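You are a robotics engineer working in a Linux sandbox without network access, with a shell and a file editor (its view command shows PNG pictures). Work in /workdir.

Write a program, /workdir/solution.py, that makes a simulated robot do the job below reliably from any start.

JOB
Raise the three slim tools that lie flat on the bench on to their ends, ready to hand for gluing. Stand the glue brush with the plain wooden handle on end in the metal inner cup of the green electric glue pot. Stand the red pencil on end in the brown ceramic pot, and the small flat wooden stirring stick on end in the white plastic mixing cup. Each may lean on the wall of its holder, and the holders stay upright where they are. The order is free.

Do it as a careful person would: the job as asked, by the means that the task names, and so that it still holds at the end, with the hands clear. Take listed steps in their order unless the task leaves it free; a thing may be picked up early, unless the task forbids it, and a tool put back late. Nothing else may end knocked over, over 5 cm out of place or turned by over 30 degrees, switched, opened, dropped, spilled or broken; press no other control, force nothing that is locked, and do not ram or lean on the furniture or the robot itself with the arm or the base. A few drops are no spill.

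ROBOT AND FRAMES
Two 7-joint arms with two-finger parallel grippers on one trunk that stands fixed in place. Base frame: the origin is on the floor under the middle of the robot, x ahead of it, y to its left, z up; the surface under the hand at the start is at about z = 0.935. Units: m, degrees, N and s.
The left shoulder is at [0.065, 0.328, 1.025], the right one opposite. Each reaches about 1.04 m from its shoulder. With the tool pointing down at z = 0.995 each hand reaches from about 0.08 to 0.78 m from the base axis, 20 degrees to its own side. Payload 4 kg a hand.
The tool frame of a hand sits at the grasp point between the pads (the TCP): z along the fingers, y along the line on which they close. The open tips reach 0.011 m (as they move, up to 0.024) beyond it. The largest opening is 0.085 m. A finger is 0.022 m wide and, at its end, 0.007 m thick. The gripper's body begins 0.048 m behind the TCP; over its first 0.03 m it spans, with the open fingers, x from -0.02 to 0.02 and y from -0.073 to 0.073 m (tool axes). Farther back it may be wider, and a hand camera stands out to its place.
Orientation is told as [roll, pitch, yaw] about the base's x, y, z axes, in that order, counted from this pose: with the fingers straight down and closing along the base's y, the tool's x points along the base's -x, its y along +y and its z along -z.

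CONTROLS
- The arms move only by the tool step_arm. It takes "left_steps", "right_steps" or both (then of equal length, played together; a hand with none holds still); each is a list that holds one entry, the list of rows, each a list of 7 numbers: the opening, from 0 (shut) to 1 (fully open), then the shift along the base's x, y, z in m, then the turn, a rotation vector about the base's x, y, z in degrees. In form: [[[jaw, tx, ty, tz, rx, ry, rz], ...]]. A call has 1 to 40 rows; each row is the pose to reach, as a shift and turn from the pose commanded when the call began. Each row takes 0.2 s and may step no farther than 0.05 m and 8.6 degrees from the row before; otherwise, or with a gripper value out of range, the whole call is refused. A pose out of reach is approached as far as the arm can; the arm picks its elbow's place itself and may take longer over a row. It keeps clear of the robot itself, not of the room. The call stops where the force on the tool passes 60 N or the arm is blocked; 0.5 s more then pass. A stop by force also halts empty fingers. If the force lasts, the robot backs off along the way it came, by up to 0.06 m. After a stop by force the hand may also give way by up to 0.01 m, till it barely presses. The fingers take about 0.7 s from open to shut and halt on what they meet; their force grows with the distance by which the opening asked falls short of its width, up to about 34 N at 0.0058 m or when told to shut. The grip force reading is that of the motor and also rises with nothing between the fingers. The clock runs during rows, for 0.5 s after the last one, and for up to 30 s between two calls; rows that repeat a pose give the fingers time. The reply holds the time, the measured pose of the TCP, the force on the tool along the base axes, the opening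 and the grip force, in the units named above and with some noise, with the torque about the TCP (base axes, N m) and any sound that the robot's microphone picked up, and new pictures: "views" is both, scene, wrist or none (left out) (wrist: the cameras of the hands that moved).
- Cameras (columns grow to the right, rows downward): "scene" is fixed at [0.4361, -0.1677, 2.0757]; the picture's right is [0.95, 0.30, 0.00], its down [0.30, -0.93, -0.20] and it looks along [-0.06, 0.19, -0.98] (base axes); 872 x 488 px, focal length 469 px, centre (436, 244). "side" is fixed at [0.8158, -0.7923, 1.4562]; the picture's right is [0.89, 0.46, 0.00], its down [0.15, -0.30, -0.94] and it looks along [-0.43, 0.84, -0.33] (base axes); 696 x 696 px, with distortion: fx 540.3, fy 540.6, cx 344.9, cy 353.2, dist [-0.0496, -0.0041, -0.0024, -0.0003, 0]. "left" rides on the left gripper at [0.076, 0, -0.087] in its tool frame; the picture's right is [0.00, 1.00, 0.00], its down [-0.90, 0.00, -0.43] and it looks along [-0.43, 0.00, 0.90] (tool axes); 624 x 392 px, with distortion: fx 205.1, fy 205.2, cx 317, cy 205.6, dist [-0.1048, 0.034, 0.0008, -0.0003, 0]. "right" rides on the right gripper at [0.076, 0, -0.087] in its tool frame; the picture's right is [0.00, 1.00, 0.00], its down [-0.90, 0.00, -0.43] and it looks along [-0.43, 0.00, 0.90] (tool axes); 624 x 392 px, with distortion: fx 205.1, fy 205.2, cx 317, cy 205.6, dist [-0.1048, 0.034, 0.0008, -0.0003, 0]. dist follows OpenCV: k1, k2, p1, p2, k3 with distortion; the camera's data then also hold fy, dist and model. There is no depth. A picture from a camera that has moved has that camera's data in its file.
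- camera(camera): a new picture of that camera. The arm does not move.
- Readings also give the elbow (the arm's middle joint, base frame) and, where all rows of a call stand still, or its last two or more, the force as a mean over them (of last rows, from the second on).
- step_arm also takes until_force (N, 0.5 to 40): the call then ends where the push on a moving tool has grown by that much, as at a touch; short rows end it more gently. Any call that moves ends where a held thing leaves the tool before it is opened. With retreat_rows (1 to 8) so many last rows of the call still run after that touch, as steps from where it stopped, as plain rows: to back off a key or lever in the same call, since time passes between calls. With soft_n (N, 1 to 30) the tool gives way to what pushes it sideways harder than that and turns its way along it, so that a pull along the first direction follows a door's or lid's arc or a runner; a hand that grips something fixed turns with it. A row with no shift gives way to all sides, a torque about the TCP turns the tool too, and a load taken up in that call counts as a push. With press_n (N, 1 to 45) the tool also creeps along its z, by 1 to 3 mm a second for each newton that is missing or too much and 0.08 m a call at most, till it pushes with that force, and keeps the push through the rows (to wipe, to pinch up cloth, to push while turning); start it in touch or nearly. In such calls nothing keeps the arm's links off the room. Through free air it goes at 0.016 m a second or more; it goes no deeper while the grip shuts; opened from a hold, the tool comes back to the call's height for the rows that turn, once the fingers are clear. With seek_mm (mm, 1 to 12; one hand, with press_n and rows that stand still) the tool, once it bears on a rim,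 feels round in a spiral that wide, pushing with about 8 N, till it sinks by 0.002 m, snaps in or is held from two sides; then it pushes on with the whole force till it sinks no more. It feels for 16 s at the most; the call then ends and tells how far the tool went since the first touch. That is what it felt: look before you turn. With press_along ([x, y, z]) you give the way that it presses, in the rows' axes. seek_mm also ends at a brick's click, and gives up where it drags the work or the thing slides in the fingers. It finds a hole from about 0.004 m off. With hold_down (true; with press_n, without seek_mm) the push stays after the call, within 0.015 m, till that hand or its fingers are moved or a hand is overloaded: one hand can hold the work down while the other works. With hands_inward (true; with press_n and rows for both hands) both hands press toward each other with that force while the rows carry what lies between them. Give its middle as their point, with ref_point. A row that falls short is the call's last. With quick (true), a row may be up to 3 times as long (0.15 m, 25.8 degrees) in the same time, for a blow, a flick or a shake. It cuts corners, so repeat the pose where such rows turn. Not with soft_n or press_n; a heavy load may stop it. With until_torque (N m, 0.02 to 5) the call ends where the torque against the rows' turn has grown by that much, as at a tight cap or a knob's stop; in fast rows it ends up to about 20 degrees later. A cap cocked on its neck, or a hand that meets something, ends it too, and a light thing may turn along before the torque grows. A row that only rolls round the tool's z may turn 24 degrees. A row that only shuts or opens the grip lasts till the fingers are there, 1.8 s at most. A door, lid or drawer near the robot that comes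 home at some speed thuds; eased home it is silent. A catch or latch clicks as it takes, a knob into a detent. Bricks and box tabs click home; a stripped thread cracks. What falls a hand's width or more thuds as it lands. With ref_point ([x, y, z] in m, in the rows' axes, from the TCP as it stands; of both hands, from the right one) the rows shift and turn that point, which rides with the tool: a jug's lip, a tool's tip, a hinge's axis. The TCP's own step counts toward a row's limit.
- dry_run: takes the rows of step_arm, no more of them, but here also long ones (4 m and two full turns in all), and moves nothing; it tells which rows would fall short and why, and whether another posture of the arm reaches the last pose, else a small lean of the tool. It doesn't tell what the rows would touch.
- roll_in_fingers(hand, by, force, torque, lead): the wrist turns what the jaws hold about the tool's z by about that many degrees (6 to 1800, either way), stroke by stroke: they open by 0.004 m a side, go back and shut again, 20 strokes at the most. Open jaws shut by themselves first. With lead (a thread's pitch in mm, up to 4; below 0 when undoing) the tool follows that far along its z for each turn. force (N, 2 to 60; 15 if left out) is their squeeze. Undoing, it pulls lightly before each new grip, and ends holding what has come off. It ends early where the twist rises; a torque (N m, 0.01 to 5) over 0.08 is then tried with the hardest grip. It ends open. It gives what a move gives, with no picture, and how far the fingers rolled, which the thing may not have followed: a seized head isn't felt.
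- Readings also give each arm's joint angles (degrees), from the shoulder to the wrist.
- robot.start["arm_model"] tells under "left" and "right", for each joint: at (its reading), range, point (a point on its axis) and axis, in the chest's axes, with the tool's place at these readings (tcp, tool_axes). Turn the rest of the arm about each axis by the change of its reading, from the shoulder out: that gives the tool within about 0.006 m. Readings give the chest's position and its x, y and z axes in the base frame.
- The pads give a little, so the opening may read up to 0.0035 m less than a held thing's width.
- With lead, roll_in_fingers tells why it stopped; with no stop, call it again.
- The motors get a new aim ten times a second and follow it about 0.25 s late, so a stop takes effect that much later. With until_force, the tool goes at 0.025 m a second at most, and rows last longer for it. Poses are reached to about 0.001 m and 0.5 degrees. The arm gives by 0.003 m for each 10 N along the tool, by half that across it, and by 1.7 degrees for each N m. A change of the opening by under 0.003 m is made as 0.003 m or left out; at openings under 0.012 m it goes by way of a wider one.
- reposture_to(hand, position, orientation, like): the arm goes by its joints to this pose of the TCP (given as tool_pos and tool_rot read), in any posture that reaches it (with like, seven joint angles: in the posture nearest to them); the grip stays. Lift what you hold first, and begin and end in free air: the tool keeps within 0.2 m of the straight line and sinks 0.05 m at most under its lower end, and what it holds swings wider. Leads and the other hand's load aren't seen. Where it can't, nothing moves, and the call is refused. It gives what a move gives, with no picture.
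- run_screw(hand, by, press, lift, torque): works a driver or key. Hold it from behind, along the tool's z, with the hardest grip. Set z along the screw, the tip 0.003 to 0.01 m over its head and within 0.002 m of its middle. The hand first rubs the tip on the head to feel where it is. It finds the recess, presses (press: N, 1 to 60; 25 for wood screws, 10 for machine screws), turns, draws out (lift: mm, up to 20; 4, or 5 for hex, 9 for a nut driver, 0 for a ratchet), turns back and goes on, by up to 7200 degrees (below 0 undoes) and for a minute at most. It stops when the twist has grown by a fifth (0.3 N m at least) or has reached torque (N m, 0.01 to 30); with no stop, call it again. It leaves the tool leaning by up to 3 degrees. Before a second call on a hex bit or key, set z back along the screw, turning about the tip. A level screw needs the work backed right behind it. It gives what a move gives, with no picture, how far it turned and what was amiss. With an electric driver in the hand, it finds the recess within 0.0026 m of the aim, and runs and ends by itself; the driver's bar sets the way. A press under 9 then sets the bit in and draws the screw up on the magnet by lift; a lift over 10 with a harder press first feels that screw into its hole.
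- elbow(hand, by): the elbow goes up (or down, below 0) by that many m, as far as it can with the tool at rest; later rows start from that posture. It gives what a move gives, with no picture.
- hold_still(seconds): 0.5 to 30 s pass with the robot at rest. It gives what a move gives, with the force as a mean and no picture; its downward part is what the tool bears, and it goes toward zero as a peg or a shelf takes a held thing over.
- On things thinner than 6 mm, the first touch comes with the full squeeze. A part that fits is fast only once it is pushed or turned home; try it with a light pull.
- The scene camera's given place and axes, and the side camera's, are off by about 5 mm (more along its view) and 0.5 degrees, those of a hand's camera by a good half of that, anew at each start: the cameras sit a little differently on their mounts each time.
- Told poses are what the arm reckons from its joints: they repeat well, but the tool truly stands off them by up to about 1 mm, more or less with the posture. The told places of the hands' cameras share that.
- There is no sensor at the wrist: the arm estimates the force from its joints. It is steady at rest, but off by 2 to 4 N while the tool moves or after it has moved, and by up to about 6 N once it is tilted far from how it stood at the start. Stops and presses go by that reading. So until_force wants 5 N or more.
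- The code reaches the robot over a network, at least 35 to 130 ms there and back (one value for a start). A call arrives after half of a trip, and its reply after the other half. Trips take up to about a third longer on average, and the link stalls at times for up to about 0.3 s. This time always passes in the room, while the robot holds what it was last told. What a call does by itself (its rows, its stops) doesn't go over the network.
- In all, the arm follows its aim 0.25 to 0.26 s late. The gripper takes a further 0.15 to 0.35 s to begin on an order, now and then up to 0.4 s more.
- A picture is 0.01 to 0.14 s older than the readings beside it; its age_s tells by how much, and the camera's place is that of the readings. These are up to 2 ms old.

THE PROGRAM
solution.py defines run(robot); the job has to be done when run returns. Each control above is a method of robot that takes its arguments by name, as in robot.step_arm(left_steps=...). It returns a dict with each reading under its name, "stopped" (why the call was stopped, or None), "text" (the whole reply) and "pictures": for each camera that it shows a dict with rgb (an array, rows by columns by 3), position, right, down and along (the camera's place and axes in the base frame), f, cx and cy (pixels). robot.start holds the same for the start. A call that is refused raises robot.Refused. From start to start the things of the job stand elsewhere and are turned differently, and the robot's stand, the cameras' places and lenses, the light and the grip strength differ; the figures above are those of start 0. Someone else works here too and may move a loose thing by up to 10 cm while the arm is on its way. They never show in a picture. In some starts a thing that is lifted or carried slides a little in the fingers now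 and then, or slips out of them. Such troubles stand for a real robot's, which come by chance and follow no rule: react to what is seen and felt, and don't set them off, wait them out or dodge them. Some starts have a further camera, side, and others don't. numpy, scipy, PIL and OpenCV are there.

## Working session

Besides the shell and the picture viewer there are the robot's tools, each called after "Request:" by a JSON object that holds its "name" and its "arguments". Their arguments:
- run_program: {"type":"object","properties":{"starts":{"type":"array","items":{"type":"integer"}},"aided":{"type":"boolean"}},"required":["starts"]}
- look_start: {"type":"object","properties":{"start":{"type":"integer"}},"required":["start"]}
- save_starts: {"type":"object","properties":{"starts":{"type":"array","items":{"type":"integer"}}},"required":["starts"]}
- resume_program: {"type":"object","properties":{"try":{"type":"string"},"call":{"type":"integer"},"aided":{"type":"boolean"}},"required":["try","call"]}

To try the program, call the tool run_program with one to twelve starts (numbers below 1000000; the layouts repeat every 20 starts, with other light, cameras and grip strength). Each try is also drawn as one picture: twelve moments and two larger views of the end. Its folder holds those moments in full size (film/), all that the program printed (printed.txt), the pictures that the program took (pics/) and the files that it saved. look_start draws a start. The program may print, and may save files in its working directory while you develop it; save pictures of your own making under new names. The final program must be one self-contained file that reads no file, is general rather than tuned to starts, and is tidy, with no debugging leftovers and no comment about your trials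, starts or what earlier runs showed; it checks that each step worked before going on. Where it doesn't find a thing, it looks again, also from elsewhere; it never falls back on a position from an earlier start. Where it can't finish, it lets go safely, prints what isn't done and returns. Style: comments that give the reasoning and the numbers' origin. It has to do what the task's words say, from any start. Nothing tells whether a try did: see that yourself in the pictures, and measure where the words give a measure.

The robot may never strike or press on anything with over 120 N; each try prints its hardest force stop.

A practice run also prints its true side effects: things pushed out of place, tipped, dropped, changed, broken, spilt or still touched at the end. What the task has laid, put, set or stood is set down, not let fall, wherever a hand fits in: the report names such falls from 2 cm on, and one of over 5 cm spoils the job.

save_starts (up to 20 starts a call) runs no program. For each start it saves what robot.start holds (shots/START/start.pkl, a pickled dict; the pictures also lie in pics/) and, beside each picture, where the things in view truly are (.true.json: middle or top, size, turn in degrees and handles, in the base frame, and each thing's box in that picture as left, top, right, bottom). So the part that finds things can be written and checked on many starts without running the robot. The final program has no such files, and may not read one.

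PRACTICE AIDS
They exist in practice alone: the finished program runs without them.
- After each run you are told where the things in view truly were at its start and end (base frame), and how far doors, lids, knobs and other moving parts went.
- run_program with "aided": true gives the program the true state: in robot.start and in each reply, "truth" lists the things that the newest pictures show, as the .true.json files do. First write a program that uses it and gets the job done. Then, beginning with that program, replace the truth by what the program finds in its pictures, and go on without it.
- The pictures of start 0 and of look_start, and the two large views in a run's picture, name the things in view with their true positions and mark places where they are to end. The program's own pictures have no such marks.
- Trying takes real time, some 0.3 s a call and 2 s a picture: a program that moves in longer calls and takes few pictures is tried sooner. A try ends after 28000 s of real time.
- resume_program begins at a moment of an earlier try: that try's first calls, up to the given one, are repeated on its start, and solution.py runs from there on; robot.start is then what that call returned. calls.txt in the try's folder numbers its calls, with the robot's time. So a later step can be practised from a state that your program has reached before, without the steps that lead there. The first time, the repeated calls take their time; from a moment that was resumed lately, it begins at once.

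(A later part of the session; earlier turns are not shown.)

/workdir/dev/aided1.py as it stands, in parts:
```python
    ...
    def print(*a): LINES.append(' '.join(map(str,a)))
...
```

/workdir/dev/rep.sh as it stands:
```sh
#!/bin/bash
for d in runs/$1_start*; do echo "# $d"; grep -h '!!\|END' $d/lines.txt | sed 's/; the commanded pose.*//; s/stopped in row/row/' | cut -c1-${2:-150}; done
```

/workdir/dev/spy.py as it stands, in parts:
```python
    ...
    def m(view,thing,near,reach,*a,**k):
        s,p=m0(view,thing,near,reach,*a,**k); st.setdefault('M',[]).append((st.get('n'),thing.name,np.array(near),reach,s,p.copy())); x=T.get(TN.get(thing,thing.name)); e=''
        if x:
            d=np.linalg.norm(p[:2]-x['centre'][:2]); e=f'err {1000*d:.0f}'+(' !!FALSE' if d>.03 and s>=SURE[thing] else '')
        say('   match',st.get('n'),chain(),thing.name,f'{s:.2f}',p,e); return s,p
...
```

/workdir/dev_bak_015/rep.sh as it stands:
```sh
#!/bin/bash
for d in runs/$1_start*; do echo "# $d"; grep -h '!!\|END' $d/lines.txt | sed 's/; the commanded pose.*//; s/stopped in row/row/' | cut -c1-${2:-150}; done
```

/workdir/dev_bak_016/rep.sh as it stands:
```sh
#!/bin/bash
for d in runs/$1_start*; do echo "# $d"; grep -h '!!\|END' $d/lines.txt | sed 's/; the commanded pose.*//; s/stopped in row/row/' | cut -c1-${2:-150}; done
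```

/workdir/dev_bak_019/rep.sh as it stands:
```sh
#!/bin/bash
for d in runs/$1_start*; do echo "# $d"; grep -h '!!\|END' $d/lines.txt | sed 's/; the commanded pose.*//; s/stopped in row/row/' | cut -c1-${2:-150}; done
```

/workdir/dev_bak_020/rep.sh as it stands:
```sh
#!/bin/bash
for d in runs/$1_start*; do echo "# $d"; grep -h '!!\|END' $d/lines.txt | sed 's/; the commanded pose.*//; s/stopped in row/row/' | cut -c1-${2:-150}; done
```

Request:
{"name": "run_program", "arguments": {"starts": [120,121,122,123,124,125,126,127,128,129], "aided": true}}

```text
start 120: the program ran to its end; ended at 177 s after 102 calls; force stops 0; side effects: none; picture: runs/041_start120/film.png
truly, at the start (base frame, m): glue brush middle [0.35, 0.233, 0.943], turned -90.0 degrees; glue pot liner middle [0.775, 0.15, 1.056], turned -90.0 degrees; stirring stick middle [0.369, 0.15, 0.938], turned -177.0 degrees; mixing cup middle [0.439, 0.02, 0.978], turned -39.0 degrees; pencil middle [0.393, -0.207, 0.939], turned 33.0 degrees; brush jar middle [0.423, -0.325, 0.977], turned 175.0 degrees; kitchen scale tare button middle [0.584, 0.425, 0.954], slid to -0.0 (shut 0.0, open 0.002); white keytop middle [0.65, -0.335, 0.956], turned -90.0 degrees; white keytop middle [0.65, -0.37, 0.956], turned -90.0 degrees; white keytop middle [0.65, -0.3, 0.956], turned -90.0 degrees; white keytop middle [0.65, -0.405, 0.956], turned -90.0 degrees; white keytop middle [0.65, -0.44, 0.956], turned -90.0 degrees; white keytop middle [0.65, -0.475, 0.956], turned -90.0 degrees; keytop rack middle [0.647, -0.44, 0.95], turned -90.0 degrees; white keytop middle [0.65, -0.51, 0.956], turned -90.0 degrees; white keytop middle [0.65, -0.545, 0.956], turned -90.0 degrees
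truly, at the end (base frame, m): glue brush middle [0.742, 0.176, 1.088], turned 54.0 degrees; glue pot liner middle [0.775, 0.15, 1.056], turned -90.0 degrees; stirring stick middle [0.43, 0.052, 1.019], turned 102.0 degrees; mixing cup middle [0.438, 0.021, 0.978], turned -38.0 degrees; pencil middle [0.415, -0.304, 1.024], turned -71.0 degrees; brush jar middle [0.423, -0.325, 0.977], turned 175.0 degrees; white keytop middle [0.65, -0.475, 0.956], turned -90.0 degrees; white keytop middle [0.65, -0.44, 0.956], turned -90.0 degrees; white keytop middle [0.65, -0.51, 0.956], turned -90.0 degrees; white keytop middle [0.65, -0.405, 0.956], turned -90.0 degrees; white keytop middle [0.65, -0.545, 0.956], turned -90.0 degrees; white keytop middle [0.65, -0.37, 0.956], turned -90.0 degrees; white keytop middle [0.65, -0.58, 0.956], turned -90.0 degrees; white keytop middle [0.65, -0.335, 0.956], turned -90.0 degrees; keytop rack middle [0.647, -0.44, 0.95], turned -90.0 degrees; white keytop middle [0.65, -0.3, 0.956], turned -90.0 degrees
truly, parts that move: kitchen scale tare button slides from 0 (shut) to 2 (open) mm: -0 at the start, -0 to -0 on the way, -0 at the end; dial turns from 0 (shut) to 355 (open) degrees: 0 at the start, 0 to 0 on the way, 0 at the end; glue pot switch turns from -14 (shut) to 14 (open) degrees: -14 at the start, -14 to -14 on the way, -14 at the end; liner thermometer needle turns from 0 (shut) to 270 (open) degrees: 0 at the start, 0 to 0 on the way, 0 at the end; jacket thermometer needle turns from 0 (shut) to 270 (open) degrees: 0 at the start, 0 to 0 on the way, 0 at the end

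start 121: the program ran to its end; ended at 325 s after 157 calls; force stops 0; side effects: none; picture: runs/041_start121/film.png
truly, at the start (base frame, m): glue brush middle [0.3, 0.233, 0.943], turned -90.0 degrees; glue pot liner middle [0.725, 0.15, 1.056], turned -90.0 degrees; stirring stick middle [0.339, -0.058, 0.938], turned -154.0 degrees; mixing cup middle [0.266, 0.103, 0.978], turned 83.0 degrees; pencil middle [0.262, -0.362, 0.939], turned 68.0 degrees; brush jar middle [0.28, -0.206, 0.977], turned -3.0 degrees; kitchen scale tare button middle [0.534, 0.425, 0.954], slid to -0.0 (shut 0.0, open 0.002); white keytop middle [0.6, -0.335, 0.956], turned -90.0 degrees; white keytop middle [0.6, -0.37, 0.956], turned -90.0 degrees; white keytop middle [0.6, -0.3, 0.956], turned -90.0 degrees; white keytop middle [0.6, -0.405, 0.956], turned -90.0 degrees; white keytop middle [0.6, -0.44, 0.956], turned -90.0 degrees; white keytop middle [0.6, -0.475, 0.956], turned -90.0 degrees; keytop rack middle [0.597, -0.44, 0.95], turned -90.0 degrees; white keytop middle [0.6, -0.51, 0.956], turned -90.0 degrees; white keytop middle [0.6, -0.545, 0.956], turned -90.0 degrees
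truly, at the end (base frame, m): glue brush middle [0.686, 0.136, 1.089], turned 63.0 degrees; glue pot liner middle [0.724, 0.15, 1.056], turned -89.0 degrees; stirring stick middle [0.272, 0.134, 1.019], turned 80.0 degrees; mixing cup middle [0.267, 0.103, 0.978], turned 83.0 degrees; pencil middle [0.279, -0.228, 1.025], turned -92.0 degrees; brush jar middle [0.28, -0.206, 0.977], turned -3.0 degrees; kitchen scale tare button middle [0.534, 0.425, 0.954], slid to -0.0 (shut 0.0, open 0.002); white keytop middle [0.6, -0.475, 0.956], turned -90.0 degrees; white keytop middle [0.6, -0.44, 0.956], turned -90.0 degrees; white keytop middle [0.6, -0.51, 0.956], turned -90.0 degrees; white keytop middle [0.6, -0.405, 0.956], turned -90.0 degrees; white keytop middle [0.6, -0.545, 0.956], turned -90.0 degrees; white keytop middle [0.6, -0.37, 0.956], turned -90.0 degrees; polishing rag middle [0.362, 0.745, 0.938], its own corners [[0.251, 0.832, 0.938], [0.278, 0.635, 0.941], [0.473, 0.661, 0.939], [0.449, 0.855, 0.938]], 100% lying open; white keytop middle [0.6, -0.58, 0.956], turned -90.0 degrees; white keytop middle [0.6, -0.335, 0.956], turned -90.0 degrees
truly, parts that move: kitchen scale tare button slides from 0 (shut) to 2 (open) mm: -0 at the start, -0 to -0 on the way, -0 at the end; glue pot switch turns from -14 (shut) to 14 (open) degrees: -14 at the start, -14 to -14 on the way, -14 at the end; jacket thermometer needle turns from 0 (shut) to 270 (open) degrees: 0 at the start, 0 to 0 on the way, 0 at the end; dial turns from 0 (shut) to 355 (open) degrees: 0 at the start, 0 to 0 on the way, 0 at the end

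start 122: the program ran to its end; ended at 199 s after 102 calls; force stops 0; side effects: none; picture: runs/041_start122/film.png
truly, at the start (base frame, m): glue brush middle [0.25, 0.283, 0.943], turned -90.0 degrees; glue pot liner middle [0.675, 0.2, 1.056], turned -90.0 degrees; stirring stick middle [0.224, 0.119, 0.938], turned 107.0 degrees; mixing cup middle [0.353, 0.192, 0.978], turned 165.0 degrees; pencil middle [0.278, -0.037, 0.939], turned -1.0 degrees; brush jar middle [0.353, 0.04, 0.977], turned -96.0 degrees; white keytop middle [0.55, -0.355, 0.956], turned -90.0 degrees; white keytop middle [0.55, -0.32, 0.956], turned -90.0 degrees; white keytop middle [0.55, -0.285, 0.956], turned -90.0 degrees; white keytop middle [0.55, -0.39, 0.956], turned -90.0 degrees; white keytop middle [0.55, -0.25, 0.956], turned -90.0 degrees; white keytop middle [0.55, -0.425, 0.956], turned -90.0 degrees; kitchen scale tare button middle [0.484, 0.475, 0.954], slid to -0.0 (shut 0.0, open 0.002); keytop rack middle [0.547, -0.39, 0.95], turned -90.0 degrees; jacket thermometer needle middle [0.563, 0.23, 0.983], turned to 0.0 degrees (shut 0.0, open 270.0); white keytop middle [0.55, -0.46, 0.956], turned -90.0 degrees
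truly, at the end (base frame, m): glue brush middle [0.642, 0.175, 1.089], turned 139.0 degrees; glue pot liner middle [0.675, 0.2, 1.056], turned -90.0 degrees; stirring stick middle [0.355, 0.225, 1.019], turned -93.0 degrees; mixing cup middle [0.353, 0.194, 0.978], turned 165.0 degrees; pencil middle [0.356, 0.018, 1.024], turned 97.0 degrees; brush jar middle [0.353, 0.04, 0.977], turned -96.0 degrees; kitchen scale tare button middle [0.484, 0.475, 0.954], slid to -0.0 (shut 0.0, open 0.002); white keytop middle [0.55, -0.46, 0.956], turned -90.0 degrees; white keytop middle [0.55, -0.425, 0.956], turned -90.0 degrees; white keytop middle [0.55, -0.495, 0.956], turned -90.0 degrees; white keytop middle [0.55, -0.39, 0.956], turned -90.0 degrees; white keytop middle [0.55, -0.53, 0.956], turned -90.0 degrees; white keytop middle [0.55, -0.355, 0.956], turned -90.0 degrees; white keytop middle [0.55, -0.32, 0.956], turned -90.0 degrees; keytop rack middle [0.547, -0.39, 0.95], turned -90.0 degrees; white keytop middle [0.55, -0.285, 0.956], turned -90.0 degrees
truly, parts that move: kitchen scale tare button slides from 0 (shut) to 2 (open) mm: -0 at the start, -0 to -0 on the way, -0 at the end; jacket thermometer needle turns from 0 (shut) to 270 (open) degrees: 0 at the start, 0 to 0 on the way, 0 at the end; liner thermometer needle turns from 0 (shut) to 270 (open) degrees: 0 at the start, 0 to 0 on the way, 0 at the end; glue pot switch turns from -14 (shut) to 14 (open) degrees: -14 at the start, -14 to -14 on the way, -14 at the end; dial turns from 0 (shut) to 355 (open) degrees: 0 at the start, 0 to 0 on the way, 0 at the end; ink pad lid turns from 0 (shut) to 165 (open) degrees: -0 at the start, -0 to -0 on the way, -0 at the end

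start 123: the program ran to its end; ended at 220 s after 118 calls; force stops 0; side effects: none; picture: runs/041_start123/film.png
truly, at the start (base frame, m): glue brush middle [0.3, 0.233, 0.943], turned -90.0 degrees; glue pot liner middle [0.725, 0.15, 1.056], turned -90.0 degrees; stirring stick middle [0.286, 0.04, 0.938], turned -104.0 degrees; mixing cup middle [0.402, 0.127, 0.978], turned 82.0 degrees; pencil middle [0.412, -0.244, 0.939], turned 9.0 degrees; brush jar middle [0.336, -0.133, 0.977], turned -101.0 degrees; kitchen scale tare button middle [0.534, 0.425, 0.954], slid to -0.0 (shut 0.0, open 0.002); white keytop middle [0.6, -0.335, 0.956], turned -90.0 degrees; white keytop middle [0.6, -0.37, 0.956], turned -90.0 degrees; white keytop middle [0.6, -0.3, 0.956], turned -90.0 degrees; white keytop middle [0.6, -0.405, 0.956], turned -90.0 degrees; white keytop middle [0.6, -0.44, 0.956], turned -90.0 degrees; white keytop middle [0.6, -0.475, 0.956], turned -90.0 degrees; keytop rack middle [0.597, -0.44, 0.95], turned -90.0 degrees; white keytop middle [0.6, -0.51, 0.956], turned -90.0 degrees; white keytop middle [0.6, -0.545, 0.956], turned -90.0 degrees
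truly, at the end (base frame, m): glue brush middle [0.686, 0.136, 1.088], turned 29.0 degrees; glue pot liner middle [0.725, 0.15, 1.056], turned -90.0 degrees; stirring stick middle [0.375, 0.108, 1.019], turned -142.0 degrees; mixing cup middle [0.4, 0.126, 0.978], turned 82.0 degrees; pencil middle [0.336, -0.155, 1.025], turned 89.0 degrees; brush jar middle [0.336, -0.133, 0.977], turned -101.0 degrees; kitchen scale tare button middle [0.534, 0.425, 0.954], slid to -0.0 (shut 0.0, open 0.002); white keytop middle [0.6, -0.475, 0.956], turned -90.0 degrees; white keytop middle [0.6, -0.44, 0.956], turned -90.0 degrees; white keytop middle [0.6, -0.51, 0.956], turned -90.0 degrees; white keytop middle [0.6, -0.405, 0.956], turned -90.0 degrees; white keytop middle [0.6, -0.545, 0.956], turned -90.0 degrees; white keytop middle [0.6, -0.37, 0.956], turned -90.0 degrees; polishing rag middle [0.362, 0.745, 0.938], its own corners [[0.251, 0.832, 0.938], [0.278, 0.635, 0.941], [0.473, 0.661, 0.939], [0.449, 0.855, 0.938]], 100% lying open; white keytop middle [0.6, -0.58, 0.956], turned -90.0 degrees; white keytop middle [0.6, -0.335, 0.956], turned -90.0 degrees
truly, parts that move: kitchen scale tare button slides from 0 (shut) to 2 (open) mm: -0 at the start, -0 to -0 on the way, -0 at the end; glue pot switch turns from -14 (shut) to 14 (open) degrees: -14 at the start, -14 to -14 on the way, -14 at the end; ink pad lid turns from 0 (shut) to 165 (open) degrees: -0 at the start, -0 to -0 on the way, -0 at the end; dial turns from 0 (shut) to 355 (open) degrees: 0 at the start, 0 to 0 on the way, 0 at the end; liner thermometer needle turns from 0 (shut) to 270 (open) degrees: 0 at the start, 0 to 0 on the way, 0 at the end; jacket thermometer needle turns from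 0 (shut) to 270 (open) degrees: 0 at the start, 0 to 0 on the way, 0 at the end

start 124: the program ran to its end; ended at 294 s after 140 calls; force stops 0; side effects: none; picture: runs/041_start124/film.png
truly, at the start (base frame, m): glue brush middle [0.35, 0.183, 0.943], turned -90.0 degrees; glue pot liner middle [0.775, 0.1, 1.056], turned -90.0 degrees; stirring stick middle [0.321, 0.075, 0.938], turned -68.0 degrees; mixing cup middle [0.466, -0.03, 0.978], turned -27.0 degrees; pencil middle [0.351, -0.245, 0.939], turned -134.0 degrees; brush jar middle [0.436, -0.134, 0.977], turned -87.0 degrees; kitchen scale tare button middle [0.584, 0.375, 0.954], slid to -0.0 (shut 0.0, open 0.002); white keytop middle [0.65, -0.35, 0.956], turned -90.0 degrees; white keytop middle [0.65, -0.385, 0.956], turned -90.0 degrees; white keytop middle [0.65, -0.42, 0.956], turned -90.0 degrees; white keytop middle [0.65, -0.455, 0.956], turned -90.0 degrees; white keytop middle [0.65, -0.49, 0.956], turned -90.0 degrees; white keytop middle [0.65, -0.525, 0.956], turned -90.0 degrees; kitchen scale middle [0.67, 0.43, 0.944], turned -90.0 degrees; keytop rack middle [0.647, -0.49, 0.95], turned -90.0 degrees; key lead middle [0.682, -0.262, 0.944], turned -90.0 degrees
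truly, at the end (base frame, m): glue brush middle [0.736, 0.115, 1.089], turned 77.0 degrees; glue pot liner middle [0.775, 0.1, 1.056], turned -90.0 degrees; stirring stick middle [0.457, -0.011, 1.006], turned -66.0 degrees; mixing cup middle [0.466, -0.03, 0.978], turned -27.0 degrees; pencil middle [0.434, -0.156, 1.025], turned -95.0 degrees; brush jar middle [0.436, -0.134, 0.977], turned -86.0 degrees; polishing rag middle [0.412, 0.695, 0.938], its own corners [[0.301, 0.782, 0.938], [0.328, 0.585, 0.941], [0.523, 0.611, 0.939], [0.499, 0.805, 0.938]], 100% lying open; kitchen scale tare button middle [0.584, 0.375, 0.954], slid to -0.0 (shut 0.0, open 0.002); white keytop middle [0.65, -0.455, 0.956], turned -90.0 degrees; white keytop middle [0.65, -0.49, 0.956], turned -90.0 degrees; white keytop middle [0.65, -0.42, 0.956], turned -90.0 degrees; white keytop middle [0.65, -0.525, 0.956], turned -90.0 degrees; white keytop middle [0.65, -0.385, 0.956], turned -90.0 degrees; white keytop middle [0.65, -0.56, 0.956], turned -90.0 degrees; white keytop middle [0.65, -0.35, 0.956], turned -90.0 degrees; sanding block middle [0.6, 0.63, 0.95], turned -10.0 degrees
truly, parts that move: kitchen scale tare button slides from 0 (shut) to 2 (open) mm: -0 at the start, -0 to -0 on the way, -0 at the end; dial turns from 0 (shut) to 355 (open) degrees: 0 at the start, 0 to 0 on the way, 0 at the end; glue pot switch turns from -14 (shut) to 14 (open) degrees: -14 at the start, -14 to -14 on the way, -14 at the end; jacket thermometer needle turns from 0 (shut) to 270 (open) degrees: 0 at the start, 0 to 0 on the way, 0 at the end; liner thermometer needle turns from 0 (shut) to 270 (open) degrees: 0 at the start, 0 to 0 on the way, 0 at the end

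start 125: the program ran to its end; ended at 233 s after 114 calls; force stops 0; side effects: none; picture: runs/041_start125/film.png
truly, at the start (base frame, m): glue brush middle [0.35, 0.233, 0.943], turned -90.0 degrees; glue pot liner middle [0.775, 0.15, 1.056], turned -90.0 degrees; stirring stick middle [0.344, -0.119, 0.938], turned 90.0 degrees; mixing cup middle [0.438, 0.138, 0.978], turned -134.0 degrees; pencil middle [0.413, -0.12, 0.939], turned -105.0 degrees; brush jar middle [0.442, -0.259, 0.977], turned -148.0 degrees; kitchen scale tare button middle [0.584, 0.425, 0.954], slid to -0.0 (shut 0.0, open 0.002); white keytop middle [0.65, -0.335, 0.956], turned -90.0 degrees; white keytop middle [0.65, -0.37, 0.956], turned -90.0 degrees; white keytop middle [0.65, -0.3, 0.956], turned -90.0 degrees; white keytop middle [0.65, -0.405, 0.956], turned -90.0 degrees; white keytop middle [0.65, -0.44, 0.956], turned -90.0 degrees; white keytop middle [0.65, -0.475, 0.956], turned -90.0 degrees; keytop rack middle [0.647, -0.44, 0.95], turned -90.0 degrees; white keytop middle [0.65, -0.51, 0.956], turned -90.0 degrees; white keytop middle [0.65, -0.545, 0.956], turned -90.0 degrees
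truly, at the end (base frame, m): glue brush middle [0.737, 0.135, 1.089], turned -59.0 degrees; glue pot liner middle [0.775, 0.15, 1.056], turned -90.0 degrees; stirring stick middle [0.439, 0.107, 1.019], turned -91.0 degrees; mixing cup middle [0.438, 0.138, 0.978], turned -134.0 degrees; pencil middle [0.436, -0.281, 1.025], turned -103.0 degrees; brush jar middle [0.442, -0.259, 0.977], turned -148.0 degrees; kitchen scale tare button middle [0.584, 0.425, 0.954], slid to -0.0 (shut 0.0, open 0.002); polishing rag middle [0.412, 0.745, 0.938], its own corners [[0.301, 0.832, 0.938], [0.328, 0.635, 0.941], [0.523, 0.661, 0.939], [0.499, 0.855, 0.938]], 100% lying open; white keytop middle [0.65, -0.475, 0.956], turned -90.0 degrees; white keytop middle [0.65, -0.44, 0.956], turned -90.0 degrees; white keytop middle [0.65, -0.51, 0.956], turned -90.0 degrees; white keytop middle [0.65, -0.405, 0.956], turned -90.0 degrees; white keytop middle [0.65, -0.545, 0.956], turned -90.0 degrees; white keytop middle [0.65, -0.37, 0.956], turned -90.0 degrees; white keytop middle [0.65, -0.58, 0.956], turned -90.0 degrees; white keytop middle [0.65, -0.335, 0.956], turned -90.0 degrees
truly, parts that move: kitchen scale tare button slides from 0 (shut) to 2 (open) mm: -0 at the start, -0 to -0 on the way, -0 at the end; glue pot switch turns from -14 (shut) to 14 (open) degrees: -14 at the start, -14 to -14 on the way, -14 at the end; dial turns from 0 (shut) to 355 (open) degrees: 0 at the start, 0 to 0 on the way, 0 at the end; ink pad lid turns from 0 (shut) to 165 (open) degrees: -0 at the start, -0 to -0 on the way, -0 at the end; liner thermometer needle turns from 0 (shut) to 270 (open) degrees: 0 at the start, 0 to 0 on the way, 0 at the end; jacket thermometer needle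 turns from 0 (shut) to 270 (open) degrees: 0 at the start, 0 to 0 on the way, 0 at the end

start 126: the program ran to its end; ended at 258 s after 136 calls; force stops 0; side effects: none; picture: runs/041_start126/film.png
truly, at the start (base frame, m): glue brush middle [0.35, 0.183, 0.943], turned -90.0 degrees; glue pot liner middle [0.775, 0.1, 1.056], turned -90.0 degrees; stirring stick middle [0.347, 0.067, 0.938], turned 80.0 degrees; mixing cup middle [0.466, 0.09, 0.978], turned 71.0 degrees; pencil middle [0.419, -0.364, 0.939], turned -20.0 degrees; brush jar middle [0.322, -0.28, 0.977], turned -92.0 degrees; kitchen scale tare button middle [0.584, 0.375, 0.954], slid to -0.0 (shut 0.0, open 0.002); white keytop middle [0.65, -0.35, 0.956], turned -90.0 degrees; white keytop middle [0.65, -0.385, 0.956], turned -90.0 degrees; white keytop middle [0.65, -0.42, 0.956], turned -90.0 degrees; white keytop middle [0.65, -0.455, 0.956], turned -90.0 degrees; white keytop middle [0.65, -0.49, 0.956], turned -90.0 degrees; white keytop middle [0.65, -0.525, 0.956], turned -90.0 degrees; kitchen scale middle [0.67, 0.43, 0.944], turned -90.0 degrees; keytop rack middle [0.647, -0.49, 0.95], turned -90.0 degrees; key lead middle [0.682, -0.262, 0.944], turned -90.0 degrees
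truly, at the end (base frame, m): glue brush middle [0.743, 0.127, 1.089], turned 52.0 degrees; glue pot liner middle [0.775, 0.1, 1.056], turned -90.0 degrees; stirring stick middle [0.436, 0.078, 1.019], turned 19.0 degrees; mixing cup middle [0.466, 0.089, 0.978], turned 72.0 degrees; pencil middle [0.32, -0.303, 1.025], turned 81.0 degrees; brush jar middle [0.322, -0.28, 0.977], turned -92.0 degrees; polishing rag middle [0.412, 0.695, 0.938], its own corners [[0.301, 0.782, 0.938], [0.328, 0.585, 0.941], [0.523, 0.611, 0.939], [0.499, 0.805, 0.938]], 100% lying open; kitchen scale tare button middle [0.584, 0.375, 0.954], slid to -0.0 (shut 0.0, open 0.002); white keytop middle [0.65, -0.455, 0.956], turned -90.0 degrees; white keytop middle [0.65, -0.49, 0.956], turned -90.0 degrees; white keytop middle [0.65, -0.42, 0.956], turned -90.0 degrees; white keytop middle [0.65, -0.525, 0.956], turned -90.0 degrees; white keytop middle [0.65, -0.385, 0.956], turned -90.0 degrees; white keytop middle [0.65, -0.56, 0.956], turned -90.0 degrees; white keytop middle [0.65, -0.35, 0.956], turned -90.0 degrees; sanding block middle [0.6, 0.63, 0.95], turned -10.0 degrees
truly, parts that move: kitchen scale tare button slides from 0 (shut) to 2 (open) mm: -0 at the start, -0 to -0 on the way, -0 at the end; glue pot switch turns from -14 (shut) to 14 (open) degrees: -14 at the start, -14 to -14 on the way, -14 at the end; dial turns from 0 (shut) to 355 (open) degrees: 0 at the start, 0 to 0 on the way, 0 at the end; liner thermometer needle turns from 0 (shut) to 270 (open) degrees: 0 at the start, 0 to 0 on the way, 0 at the end; jacket thermometer needle turns from 0 (shut) to 270 (open) degrees: 0 at the start, 0 to 0 on the way, 0 at the end

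start 127: the program ran to its end; ended at 207 s after 115 calls; force stops 0; side effects: none; picture: runs/041_start127/film.png
truly, at the start (base frame, m): glue brush middle [0.3, 0.183, 0.943], turned -90.0 degrees; glue pot liner middle [0.725, 0.1, 1.056], turned -90.0 degrees; stirring stick middle [0.346, -0.022, 0.938], turned -10.0 degrees; mixing cup middle [0.374, 0.088, 0.978], turned -9.0 degrees; pencil middle [0.365, -0.295, 0.939], turned -76.0 degrees; brush jar middle [0.406, -0.157, 0.977], turned 89.0 degrees; kitchen scale tare button middle [0.534, 0.375, 0.954], slid to -0.0 (shut 0.0, open 0.002); white keytop middle [0.6, -0.35, 0.956], turned -90.0 degrees; white keytop middle [0.6, -0.385, 0.956], turned -90.0 degrees; white keytop middle [0.6, -0.42, 0.956], turned -90.0 degrees; white keytop middle [0.6, -0.455, 0.956], turned -90.0 degrees; white keytop middle [0.6, -0.49, 0.956], turned -90.0 degrees; kitchen scale middle [0.62, 0.43, 0.944], turned -90.0 degrees; key lead middle [0.632, -0.262, 0.944], turned -90.0 degrees; white keytop middle [0.6, -0.525, 0.956], turned -90.0 degrees; keytop rack middle [0.597, -0.49, 0.95], turned -90.0 degrees
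truly, at the end (base frame, m): glue brush middle [0.687, 0.116, 1.089], turned 69.0 degrees; glue pot liner middle [0.725, 0.1, 1.056], turned -90.0 degrees; stirring stick middle [0.384, 0.058, 1.019], turned 110.0 degrees; mixing cup middle [0.374, 0.088, 0.978], turned -9.0 degrees; pencil middle [0.403, -0.179, 1.025], turned 83.0 degrees; brush jar middle [0.406, -0.157, 0.977], turned 89.0 degrees; kitchen scale tare button middle [0.534, 0.375, 0.954], slid to -0.0 (shut 0.0, open 0.002); polishing rag middle [0.362, 0.695, 0.938], its own corners [[0.251, 0.782, 0.938], [0.278, 0.585, 0.941], [0.473, 0.611, 0.939], [0.449, 0.805, 0.938]], 100% lying open; white keytop middle [0.6, -0.455, 0.956], turned -90.0 degrees; white keytop middle [0.6, -0.49, 0.956], turned -90.0 degrees; white keytop middle [0.6, -0.42, 0.956], turned -90.0 degrees; white keytop middle [0.6, -0.525, 0.956], turned -90.0 degrees; white keytop middle [0.6, -0.385, 0.956], turned -90.0 degrees; white keytop middle [0.6, -0.56, 0.956], turned -90.0 degrees; white keytop middle [0.6, -0.35, 0.956], turned -90.0 degrees; white keytop middle [0.6, -0.595, 0.956], turned -90.0 degrees
truly, parts that move: kitchen scale tare button slides from 0 (shut) to 2 (open) mm: -0 at the start, -0 to -0 on the way, -0 at the end; glue pot switch turns from -14 (shut) to 14 (open) degrees: -14 at the start, -14 to -14 on the way, -14 at the end; dial turns from 0 (shut) to 355 (open) degrees: 0 at the start, 0 to 0 on the way, 0 at the end; jacket thermometer needle turns from 0 (shut) to 270 (open) degrees: 0 at the start, 0 to 0 on the way, 0 at the end

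start 128: the program ran to its end; ended at 239 s after 128 calls; force stops 0; side effects: none; picture: runs/041_start128/film.png
truly, at the start (base frame, m): glue brush middle [0.25, 0.233, 0.943], turned -90.0 degrees; glue pot liner middle [0.675, 0.15, 1.056], turned -90.0 degrees; stirring stick middle [0.261, -0.032, 0.938], turned -35.0 degrees; mixing cup middle [0.368, 0.302, 0.978], turned 172.0 degrees; pencil middle [0.329, -0.383, 0.939], turned 7.0 degrees; brush jar middle [0.268, -0.295, 0.977], turned 95.0 degrees; kitchen scale tare button middle [0.484, 0.425, 0.954], slid to -0.0 (shut 0.0, open 0.002); white keytop middle [0.55, -0.335, 0.956], turned -90.0 degrees; white keytop middle [0.55, -0.37, 0.956], turned -90.0 degrees; white keytop middle [0.55, -0.3, 0.956], turned -90.0 degrees; white keytop middle [0.55, -0.405, 0.956], turned -90.0 degrees; white keytop middle [0.55, -0.44, 0.956], turned -90.0 degrees; white keytop middle [0.55, -0.475, 0.956], turned -90.0 degrees; keytop rack middle [0.547, -0.44, 0.95], turned -90.0 degrees; white keytop middle [0.55, -0.51, 0.956], turned -90.0 degrees; kitchen scale middle [0.57, 0.48, 0.944], turned -90.0 degrees
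truly, at the end (base frame, m): glue brush middle [0.637, 0.135, 1.089], turned -169.0 degrees; glue pot liner middle [0.675, 0.15, 1.056], turned -90.0 degrees; stirring stick middle [0.376, 0.271, 1.019], turned 104.0 degrees; mixing cup middle [0.368, 0.302, 0.978], turned 172.0 degrees; pencil middle [0.259, -0.315, 1.025], turned 60.0 degrees; brush jar middle [0.268, -0.295, 0.977], turned 95.0 degrees; kitchen scale tare button middle [0.484, 0.425, 0.954], slid to -0.0 (shut 0.0, open 0.002); white keytop middle [0.55, -0.475, 0.956], turned -90.0 degrees; white keytop middle [0.55, -0.44, 0.956], turned -90.0 degrees; white keytop middle [0.55, -0.51, 0.956], turned -90.0 degrees; white keytop middle [0.55, -0.405, 0.956], turned -90.0 degrees; white keytop middle [0.55, -0.545, 0.956], turned -90.0 degrees; white keytop middle [0.55, -0.37, 0.956], turned -90.0 degrees; white keytop middle [0.55, -0.58, 0.956], turned -90.0 degrees; white keytop middle [0.55, -0.335, 0.956], turned -90.0 degrees; keytop rack middle [0.547, -0.44, 0.95], turned -90.0 degrees
truly, parts that move: kitchen scale tare button slides from 0 (shut) to 2 (open) mm: -0 at the start, -0 to -0 on the way, -0 at the end; glue pot switch turns from -14 (shut) to 14 (open) degrees: -14 at the start, -14 to -14 on the way, -14 at the end; ink pad lid turns from 0 (shut) to 165 (open) degrees: -0 at the start, -0 to -0 on the way, -0 at the end; jacket thermometer needle turns from 0 (shut) to 270 (open) degrees: 0 at the start, 0 to 0 on the way, 0 at the end; dial turns from 0 (shut) to 355 (open) degrees: 0 at the start, 0 to 0 on the way, 0 at the end

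start 129: the program ran to its end; ended at 245 s after 128 calls; force stops 0; side effects: none; picture: runs/041_start129/film.png
truly, at the start (base frame, m): glue brush middle [0.35, 0.183, 0.943], turned -90.0 degrees; glue pot liner middle [0.775, 0.1, 1.056], turned -90.0 degrees; stirring stick middle [0.391, 0.224, 0.938], turned 172.0 degrees; mixing cup middle [0.456, 0.093, 0.978], turned -65.0 degrees; pencil middle [0.489, -0.308, 0.939], turned 82.0 degrees; brush jar middle [0.453, -0.097, 0.977], turned -60.0 degrees; kitchen scale tare button middle [0.584, 0.375, 0.954], slid to -0.0 (shut 0.0, open 0.002); white keytop middle [0.65, -0.35, 0.956], turned -90.0 degrees; white keytop middle [0.65, -0.385, 0.956], turned -90.0 degrees; white keytop middle [0.65, -0.42, 0.956], turned -90.0 degrees; white keytop middle [0.65, -0.455, 0.956], turned -90.0 degrees; white keytop middle [0.65, -0.49, 0.956], turned -90.0 degrees; white keytop middle [0.65, -0.525, 0.956], turned -90.0 degrees; kitchen scale middle [0.67, 0.43, 0.944], turned -90.0 degrees; keytop rack middle [0.647, -0.49, 0.95], turned -90.0 degrees; key lead middle [0.682, -0.262, 0.944], turned -90.0 degrees
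truly, at the end (base frame, m): glue brush middle [0.743, 0.127, 1.088], turned -43.0 degrees; glue pot liner middle [0.775, 0.1, 1.056], turned -90.0 degrees; stirring stick middle [0.443, 0.123, 1.019], turned 112.0 degrees; mixing cup middle [0.455, 0.094, 0.978], turned -65.0 degrees; pencil middle [0.43, -0.097, 1.024], turned 4.0 degrees; brush jar middle [0.453, -0.097, 0.977], turned -60.0 degrees; polishing rag middle [0.412, 0.695, 0.938], its own corners [[0.301, 0.782, 0.938], [0.328, 0.585, 0.941], [0.523, 0.611, 0.939], [0.499, 0.805, 0.938]], 100% lying open; kitchen scale tare button middle [0.584, 0.375, 0.954], slid to -0.0 (shut 0.0, open 0.002); white keytop middle [0.65, -0.455, 0.956], turned -90.0 degrees; white keytop middle [0.65, -0.49, 0.956], turned -90.0 degrees; white keytop middle [0.65, -0.42, 0.956], turned -90.0 degrees; white keytop middle [0.65, -0.525, 0.956], turned -90.0 degrees; white keytop middle [0.65, -0.385, 0.956], turned -90.0 degrees; white keytop middle [0.65, -0.56, 0.956], turned -90.0 degrees; white keytop middle [0.65, -0.35, 0.956], turned -90.0 degrees; sanding block middle [0.6, 0.63, 0.95], turned -10.0 degrees
truly, parts that move: kitchen scale tare button slides from 0 (shut) to 2 (open) mm: -0 at the start, -0 to -0 on the way, -0 at the end; glue pot switch turns from -14 (shut) to 14 (open) degrees: -14 at the start, -14 to -14 on the way, -14 at the end; dial turns from 0 (shut) to 355 (open) degrees: 0 at the start, 0 to 0 on the way, 0 at the end; liner thermometer needle turns from 0 (shut) to 270 (open) degrees: 0 at the start, 0 to 0 on the way, 0 at the end; jacket thermometer needle turns from 0 (shut) to 270 (open) degrees: 0 at the start, 0 to 0 on the way, 0 at the end
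```

```bash
cd /workdir && bash dev/rep.sh 041 170 | grep -v STOP | sed 's/!!LEAN //'
```

```text
# runs/041_start120
  63.9 before glue brush true mid [-39.  -2. 100.] tilt 7 believed mid [-39.  -2.  99.] holder err [ 0. -3.] htilt 0
  67.7 after  glue brush true mid [-42.  -2. 100.] tilt 8 believed mid [-39.  -2.  99.] holder err [ 0. -3.] htilt 0
 112.2 before stirring stick true mid [-31.  -1.  79.] tilt 96 believed mid [-32.  -1.  80.] holder err [ 1. -0.] htilt 0
 116.3 after  stirring stick true mid [-32.  -1.  79.] tilt 96 believed mid [-31.  -0.  79.] holder err [ 1. -0.] htilt 0
 160.1 before pencil true mid [-22.   0.  85.] tilt 96 believed mid [-21.   0.  78.] holder err [-0.  1.] htilt 0
 164.4 after  pencil true mid [-22.   1.  84.] tilt 97 believed mid [-21.   1.  77.] holder err [-0.  1.] htilt 0
 173.9 END cpu 19 [('glue brush', 8), ('stirring stick', 96), ('pencil', 97)]
# runs/041_start121
  45.6 !!TOOL SHIFT glue brush [0.301, 0.233, 0.943] [0.31, 0.224, 0.943] -91.0 -91.0
  45.6 !!PRINT Setback with the glue brush: the left hand didn't arrive (row 6 (left hand): the held thing left the tool
 107.5 before glue brush true mid [-40.  -1. 100.] tilt 7 believed mid [-40.  -0.  99.] holder err [0. 1.] htilt 0
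 111.2 after  glue brush true mid [-40.  -1. 100.] tilt 7 believed mid [-40.  -0.  98.] holder err [0. 1.] htilt 0
 143.9 !!TOOL SHIFT stirring stick [0.339, -0.058, 0.938] [0.34, -0.102, 0.938] -154.0 -160.0
 143.9 !!PRINT Setback with the stirring stick: the right hand didn't arrive (row 9 (right hand): the held thing left the tool
 226.5 before stirring stick true mid [-31.   1.  79.] tilt 96 believed mid [-31.   1.  79.] holder err [1. 2.] htilt 0
 230.5 after  stirring stick true mid [-31.  -0.  79.] tilt 96 believed mid [-31.   1.  79.] holder err [0. 1.] htilt 0
 272.6 !!TOOL SHIFT pencil [0.26, -0.361, 0.939] [0.29, -0.353, 0.939] 67.0 67.0
 272.6 !!PRINT Setback with the pencil: the right hand didn't arrive (row 8 (right hand): the held thing left the tool
 310.5 before pencil true mid [-22.  -1.  85.] tilt 95 believed mid [-22.  -0.  89.] holder err [-1. -0.] htilt 0
 314.4 after  pencil true mid [-22.  -1.  85.] tilt 95 believed mid [-22.  -0.  89.] holder err [-1. -0.] htilt 0
 321.7 END cpu 56 [('glue brush', 7), ('stirring stick', 96), ('pencil', 95)]
# runs/041_start122
  60.2 before glue brush true mid [-41.   2. 100.] tilt 7 believed mid [-41.   2.  97.] holder err [-1.  1.] htilt 0
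  64.5 after  glue brush true mid [-41.   1. 100.] tilt 8 believed mid [-41.   1.  97.] holder err [-1.  1.] htilt 0
 117.5 before stirring stick true mid [-31.   0.  79.] tilt 96 believed mid [-31.  -0.  79.] holder err [1. 0.] htilt 0
 121.4 after  stirring stick true mid [-31.   0.  79.] tilt 96 believed mid [-31.  -0.  79.] holder err [1. 0.] htilt 0
 177.6 before pencil true mid [-20.   0.  85.] tilt 96 believed mid [-21.   0.  80.] holder err [0. 1.] htilt 0
 181.4 after  pencil true mid [-22.   0.  84.] tilt 97 believed mid [-21.   0.  79.] holder err [0. 1.] htilt 0
 195.6 END cpu 24 [('glue brush', 8), ('stirring stick', 96), ('pencil', 97)]
# runs/041_start123
  40.0 !!TOOL SHIFT glue brush [0.3, 0.233, 0.943] [0.364, 0.286, 0.943] -90.0 -95.0
  78.8 before glue brush true mid [-40.  -0. 100.] tilt 9 believed mid [-42.   0. 100.] holder err [-2.  0.] htilt 0
  82.4 after  glue brush true mid [-41.   0. 100.] tilt 10 believed mid [-42.   0. 100.] holder err [-2.  0.] htilt 0
 133.1 before stirring stick true mid [-30.   2.  79.] tilt 96 believed mid [-30.   1.  79.] holder err [1. 0.] htilt 0
 136.8 after  stirring stick true mid [-31.   1.  79.] tilt 97 believed mid [-30.   1.  78.] holder err [1. 0.] htilt 0
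 199.2 before pencil true mid [-22.  -0.  85.] tilt 96 believed mid [-21.   0.  79.] holder err [-0.  0.] htilt 0
 203.5 after  pencil true mid [-22.  -0.  85.] tilt 96 believed mid [-21.   0.  79.] holder err [-0.  0.] htilt 0
 216.1 END cpu 22 [('glue brush', 10), ('stirring stick', 97), ('pencil', 96)]
# runs/041_start124
  44.5 !!TOOL SHIFT glue brush [0.351, 0.184, 0.943] [0.412, 0.184, 0.943] -92.0 -92.0
  44.5 !!PRINT Setback with the glue brush: the left hand didn't arrive (row 10 (left hand): the held thing left the tool
 125.7 before glue brush true mid [-42.  -1. 100.] tilt 8 believed mid [-42.  -2. 101.] holder err [-2. -2.] htilt 0
 129.9 after  glue brush true mid [-42.  -1. 100.] tilt 8 believed mid [-42.  -2. 101.] holder err [-2. -2.] htilt 0
 167.5 !!PRINT Setback with the stirring stick: the left hand didn't arrive (row 15 (left hand): the held thing left the tool
 218.0 before stirring stick true mid [-29.  -2.  78.] tilt 100 believed mid [-32.  -1.  77.] holder err [-1. -1.] htilt 0
 221.9 after  stirring stick true mid [-21.  -3.  66.] tilt 125 believed mid [-32.  -0.  76.] holder err [-1. -1.] htilt 0
 273.2 before pencil true mid [-22.   0.  85.] tilt 95 believed mid [-22.   1.  92.] holder err [-1.  1.] htilt 0
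 277.1 after  pencil true mid [-22.   0.  85.] tilt 95 believed mid [-22.   1.  92.] holder err [-1.  1.] htilt 0
 290.9 END cpu 50 [('glue brush', 8), ('stirring stick', 125), ('pencil', 95)]
# runs/041_start125
  38.8 !!TOOL SHIFT glue brush [0.35, 0.233, 0.943] [0.408, 0.309, 0.943] -90.0 90.0
  89.3 before glue brush true mid [-41.  -2. 100.] tilt 7 believed mid [-41.  -2.  98.] holder err [-1. -2.] htilt 0
  93.5 after  glue brush true mid [-41.  -2. 100.] tilt 7 believed mid [-41.  -2.  97.] holder err [-1. -2.] htilt 0
 145.8 before stirring stick true mid [-30.  -1.  79.] tilt 96 believed mid [-30.  -1.  78.] holder err [ 1. -1.] htilt 0
 149.9 after  stirring stick true mid [-31.  -1.  79.] tilt 97 believed mid [-30.  -1.  78.] holder err [ 1. -1.] htilt 0
 212.9 before pencil true mid [-20.   1.  85.] tilt 95 believed mid [-20.   1.  90.] holder err [1. 1.] htilt 0
 217.1 after  pencil true mid [-23.   1.  85.] tilt 97 believed mid [-20.   1.  90.] holder err [1. 1.] htilt 0
 229.4 END cpu 30 [('glue brush', 7), ('stirring stick', 97), ('pencil', 97)]
# runs/041_start126
  10.8    match 0 survey/overview/find brown pot 1.00 [ 0.346 -0.261] err 30 !!FALSE
  10.8    match 0 survey/overview/find pencil 0.93 [  0.45   -0.346 160.649] err 35 !!FALSE
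  70.0 before glue brush true mid [-41.  -1. 100.] tilt 7 believed mid [-41.  -1.  97.] holder err [-0. -1.] htilt 0
  74.1 after  glue brush true mid [-42.  -1. 100.] tilt 8 believed mid [-40.  -1.  96.] holder err [-0. -1.] htilt 0
  83.8 !!REFUSED reposture_to survey/make_way it found no way there; nothing moved
  83.8 !!REFUSED reposture_to survey/make_way it found no way there; nothing moved
  83.8 !!REFUSED reposture_to survey/make_way it found no way there; nothing moved
  83.8 !!REFUSED reposture_to survey/make_way it found no way there; nothing moved
  83.8 !!REFUSED reposture_to survey/make_way it found no way there; nothing moved
  83.8 !!REFUSED reposture_to survey/make_way it found no way there; nothing moved
  83.8 !!REFUSED reposture_to survey/make_way it found no way there; nothing moved
  83.8 !!REFUSED reposture_to survey/make_way it found no way there; nothing moved
  93.4 !!REFUSED reposture_to survey/make_way it found no way there; nothing moved
  93.4 !!REFUSED reposture_to survey/make_way it found no way there; nothing moved
  93.4 !!REFUSED reposture_to survey/make_way it found no way there; nothing moved
  93.4 !!REFUSED reposture_to survey/make_way it found no way there; nothing moved
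  93.4 !!REFUSED reposture_to survey/make_way it found no way there; nothing moved
  93.4 !!REFUSED reposture_to survey/make_way it found no way there; nothing moved
  93.4 !!REFUSED reposture_to survey/make_way it found no way there; nothing moved
  93.4 !!REFUSED reposture_to survey/make_way it found no way there; nothing moved
 103.5 !!REFUSED reposture_to survey/make_way it found no way there; nothing moved
 103.5 !!REFUSED reposture_to survey/make_way it found no way there; nothing moved
 103.5 !!REFUSED reposture_to survey/make_way it found no way there; nothing moved
 103.5 !!REFUSED reposture_to survey/make_way it found no way there; nothing moved
 103.5 !!REFUSED reposture_to survey/make_way it found no way there; nothing moved
 119.1    match 15 survey/overview/find pencil 0.94 [  0.45   -0.347 160.47 ] err 35 !!FALSE
 177.7 before stirring stick true mid [-31.  -1.  79.] tilt 96 believed mid [-31.  -1.  77.] holder err [-1.  0.] htilt 0
 181.9 after  stirring stick true mid [-32.  -0.  79.] tilt 96 believed mid [-31.   0.  77.] holder err [-1.  1.] htilt 0
 194.4    match 29 survey/overview/find pencil 0.90 [  0.45   -0.346 160.431] err 36 !!FALSE
 237.9    match 39 stand/glimpse brown pot 0.97 [ 0.346 -0.262] err 30 !!FALSE
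 237.9 before pencil true mid [-22.  -1.  86.] tilt 95 believed mid [-21.  -1.  78.] holder err [-0. -1.] htilt 0
 242.2 after  pencil true mid [-23.  -1.  85.] tilt 97 believed mid [-21.  -1.  78.] holder err [-0. -1.] htilt 0
 254.2    match 42 review/overview/find brown pot 0.97 [ 0.346 -0.261] err 30 !!FALSE
 254.2 END cpu 21 [('glue brush', 8), ('stirring stick', 96), ('pencil', 97)]
# runs/041_start127
  68.3 before glue brush true mid [-41.   1. 100.] tilt 8 believed mid [-41.   2.  98.] holder err [-1.  1.] htilt 0
  72.0 after  glue brush true mid [-41.   1. 100.] tilt 8 believed mid [-41.   2.  98.] holder err [-1.  1.] htilt 0
 118.7 before stirring stick true mid [-32.  -0.  79.] tilt 96 believed mid [-33.  -1.  76.] holder err [-2.  0.] htilt 0
 123.1 after  stirring stick true mid [-32.   1.  79.] tilt 96 believed mid [-33.  -1.  76.] holder err [-2.  0.] htilt 0
 148.8 !!TOOL SHIFT pencil [0.365, -0.295, 0.939] [0.319, -0.216, 0.939] -76.0 -76.0
 185.8 before pencil true mid [-20.   1.  86.] tilt 95 believed mid [-22.   0.  78.] holder err [-2.  1.] htilt 0
 189.7 after  pencil true mid [-22.   0.  85.] tilt 96 believed mid [-22.   0.  79.] holder err [-2.  1.] htilt 0
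 203.9 END cpu 23 [('glue brush', 8), ('stirring stick', 96), ('pencil', 96)]
# runs/041_start128
  40.4 !!TOOL SHIFT glue brush [0.25, 0.233, 0.943] [0.324, 0.17, 0.943] -90.0 -87.0
  83.9 before glue brush true mid [-41.  -1. 100.] tilt 8 believed mid [-42.  -1. 103.] holder err [-2. -1.] htilt 0
  88.1 after  glue brush true mid [-41.  -1. 100.] tilt 8 believed mid [-42.  -1. 103.] holder err [-2. -1.] htilt 0
 134.5 before stirring stick true mid [-31.  -0.  79.] tilt 96 believed mid [-31.  -1.  79.] holder err [-0. -1.] htilt 0
 138.2 after  stirring stick true mid [-32.  -0.  79.] tilt 96 believed mid [-32.  -1.  78.] holder err [-1. -1.] htilt 0
 172.5 !!TOOL SHIFT pencil [0.329, -0.383, 0.939] [0.321, -0.382, 0.939] 6.0 6.0
 172.5 !!PRINT Setback with the pencil: the right hand didn't arrive (row 9 (right hand): the held thing left the tool
 221.8 before pencil true mid [-21.  -0.  85.] tilt 96 believed mid [-21.   0.  80.] holder err [-1.  0.] htilt 0
 225.7 after  pencil true mid [-22.  -1.  85.] tilt 96 believed mid [-21.   0.  80.] holder err [-1.  0.] htilt 0
 235.4 END cpu 24 [('glue brush', 8), ('stirring stick', 96), ('pencil', 96)]
# runs/041_start129
  43.0 !!TOOL SHIFT glue brush [0.35, 0.183, 0.943] [0.393, 0.137, 0.943] -90.0 94.0
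  63.9 !!TOOL SHIFT glue brush [0.393, 0.137, 0.943] [0.4, 0.159, 0.943] 94.0 101.0
  63.9 !!PRINT Setback with the glue brush: the left hand didn't arrive (row 7 (left hand): the held thing left the tool
 128.9 before glue brush true mid [-39.  -1. 100.] tilt 7 believed mid [-38.  -0.  99.] holder err [1. 1.] htilt 0
 132.8 after  glue brush true mid [-42.  -1. 100.] tilt 10 believed mid [-38.  -0.  99.] holder err [1. 1.] htilt 0
 180.1 before stirring stick true mid [-31.  -1.  79.] tilt 96 believed mid [-31.  -0.  79.] holder err [0. 0.] htilt 0
 184.5 after  stirring stick true mid [-31.  -1.  79.] tilt 96 believed mid [-31.  -0.  79.] holder err [0. 0.] htilt 0
 226.0 before pencil true mid [-19.   0.  85.] tilt 98 believed mid [-21.   0.  78.] holder err [-0.  0.] htilt 0
 229.7 after  pencil true mid [-23.   1.  84.] tilt 101 believed mid [-21.   0.  78.] holder err [-0.  0.] htilt 0
 241.6 END cpu 27 [('glue brush', 10), ('stirring stick', 96), ('pencil', 101)]
```

```bash
cd /workdir && cat > dev/t_scene_err.py <<'EOF'
import sys,glob,pickle,numpy as np,re
out={}
for d in sorted(glob.glob('runs/0*_start*')):
    try: t=open(d+'/lines.txt').read()
    except Exception: continue
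    e=[(int(m[3])) for m in re.finditer(r'(glimpse|overview/find) (brown pot|mixing cup|glue pot) (?:0\.[789]\d|1\.00) \[[^\]]*\] err (\d+)',t)]
    if e: out[d.split('start')[1]]=max([x for x in e if x<60],default=0)
v=np.array(list(out.values())); print(len(v),np.sort(v))
print({k:x for k,x in out.items() if x>22})
EOF
python3 dev/t_scene_err.py; grep -l 'HOLDER SHIFT' runs/*/lines.txt | wc -l; grep -h 'HOLDER SHIFT' runs/*/lines.txt | awk '{print}' | cut -c1-120 | tail -30; ls shots | wc -l
```

```text
68 [ 2  4  4  4  5  5  5  6  6  6  6  6  6  6  6  6  7  7  7  7  7  7  8  8
  8  8  8  9  9  9  9 10 10 10 10 10 10 10 11 11 11 11 11 11 11 11 11 12
 12 12 13 13 14 14 14 14 15 15 15 16 16 17 18 19 19 21 22 30]
{'126': 30}
13
  77.3 !!HOLDER SHIFT mixing cup [0.414, 0.141, 0.978] [0.422, 0.129, 0.978] 1
  55.1 !!HOLDER SHIFT glue pot liner [0.725, 0.15, 1.056] [0.723, 0.146, 1.058] 2
  62.9 !!HOLDER SHIFT glue pot liner [0.675, 0.15, 1.056] [0.673, 0.146, 1.058] 2
  93.3 !!HOLDER SHIFT mixing cup [0.426, 0.001, 0.978] [0.455, -0.003, 0.978] 0
 123.7 !!HOLDER SHIFT mixing cup [0.363, 0.014, 0.978] [0.363, 0.019, 0.978] 1
 552.1 !!HOLDER SHIFT brush jar [0.401, -0.142, 0.977] [0.406, -0.139, 0.977] 0
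 565.1 !!HOLDER SHIFT brush jar [0.406, -0.139, 0.977] [0.41, -0.137, 0.977] 0
 606.4 !!HOLDER SHIFT brush jar [0.41, -0.137, 0.977] [0.413, -0.134, 0.977] 0
 104.6 !!HOLDER SHIFT mixing cup [0.429, 0.089, 0.978] [0.427, 0.083, 0.978] 0
  71.0 !!HOLDER SHIFT glue pot liner [0.775, 0.15, 1.056] [0.774, 0.154, 1.058] 3
 123.2 !!HOLDER SHIFT mixing cup [0.438, 0.138, 0.978] [0.438, 0.131, 0.978] 0
 138.8 !!HOLDER SHIFT mixing cup [0.456, 0.093, 0.978] [0.433, 0.056, 0.978] 0
 148.9 !!HOLDER SHIFT mixing cup [0.433, 0.056, 0.978] [0.432, 0.052, 0.978] 0
  77.2 !!HOLDER SHIFT glue pot liner [0.775, 0.15, 1.056] [0.773, 0.153, 1.058] 2
 108.6 !!HOLDER SHIFT mixing cup [0.363, 0.014, 0.978] [0.355, 0.035, 0.978] 0
 119.3 !!HOLDER SHIFT mixing cup [0.355, 0.035, 0.978] [0.357, 0.05, 0.978] 0
 132.6 !!HOLDER SHIFT mixing cup [0.357, 0.05, 0.978] [0.359, 0.067, 0.978] 0
 145.7 !!HOLDER SHIFT mixing cup [0.359, 0.067, 0.978] [0.362, 0.092, 0.978] 0
 168.5 !!HOLDER SHIFT mixing cup [0.362, 0.092, 0.978] [0.399, -0.012, 0.969] 84
 120.0 !!HOLDER SHIFT mixing cup [0.374, 0.088, 0.978] [0.372, 0.084, 0.978] 1
60
```

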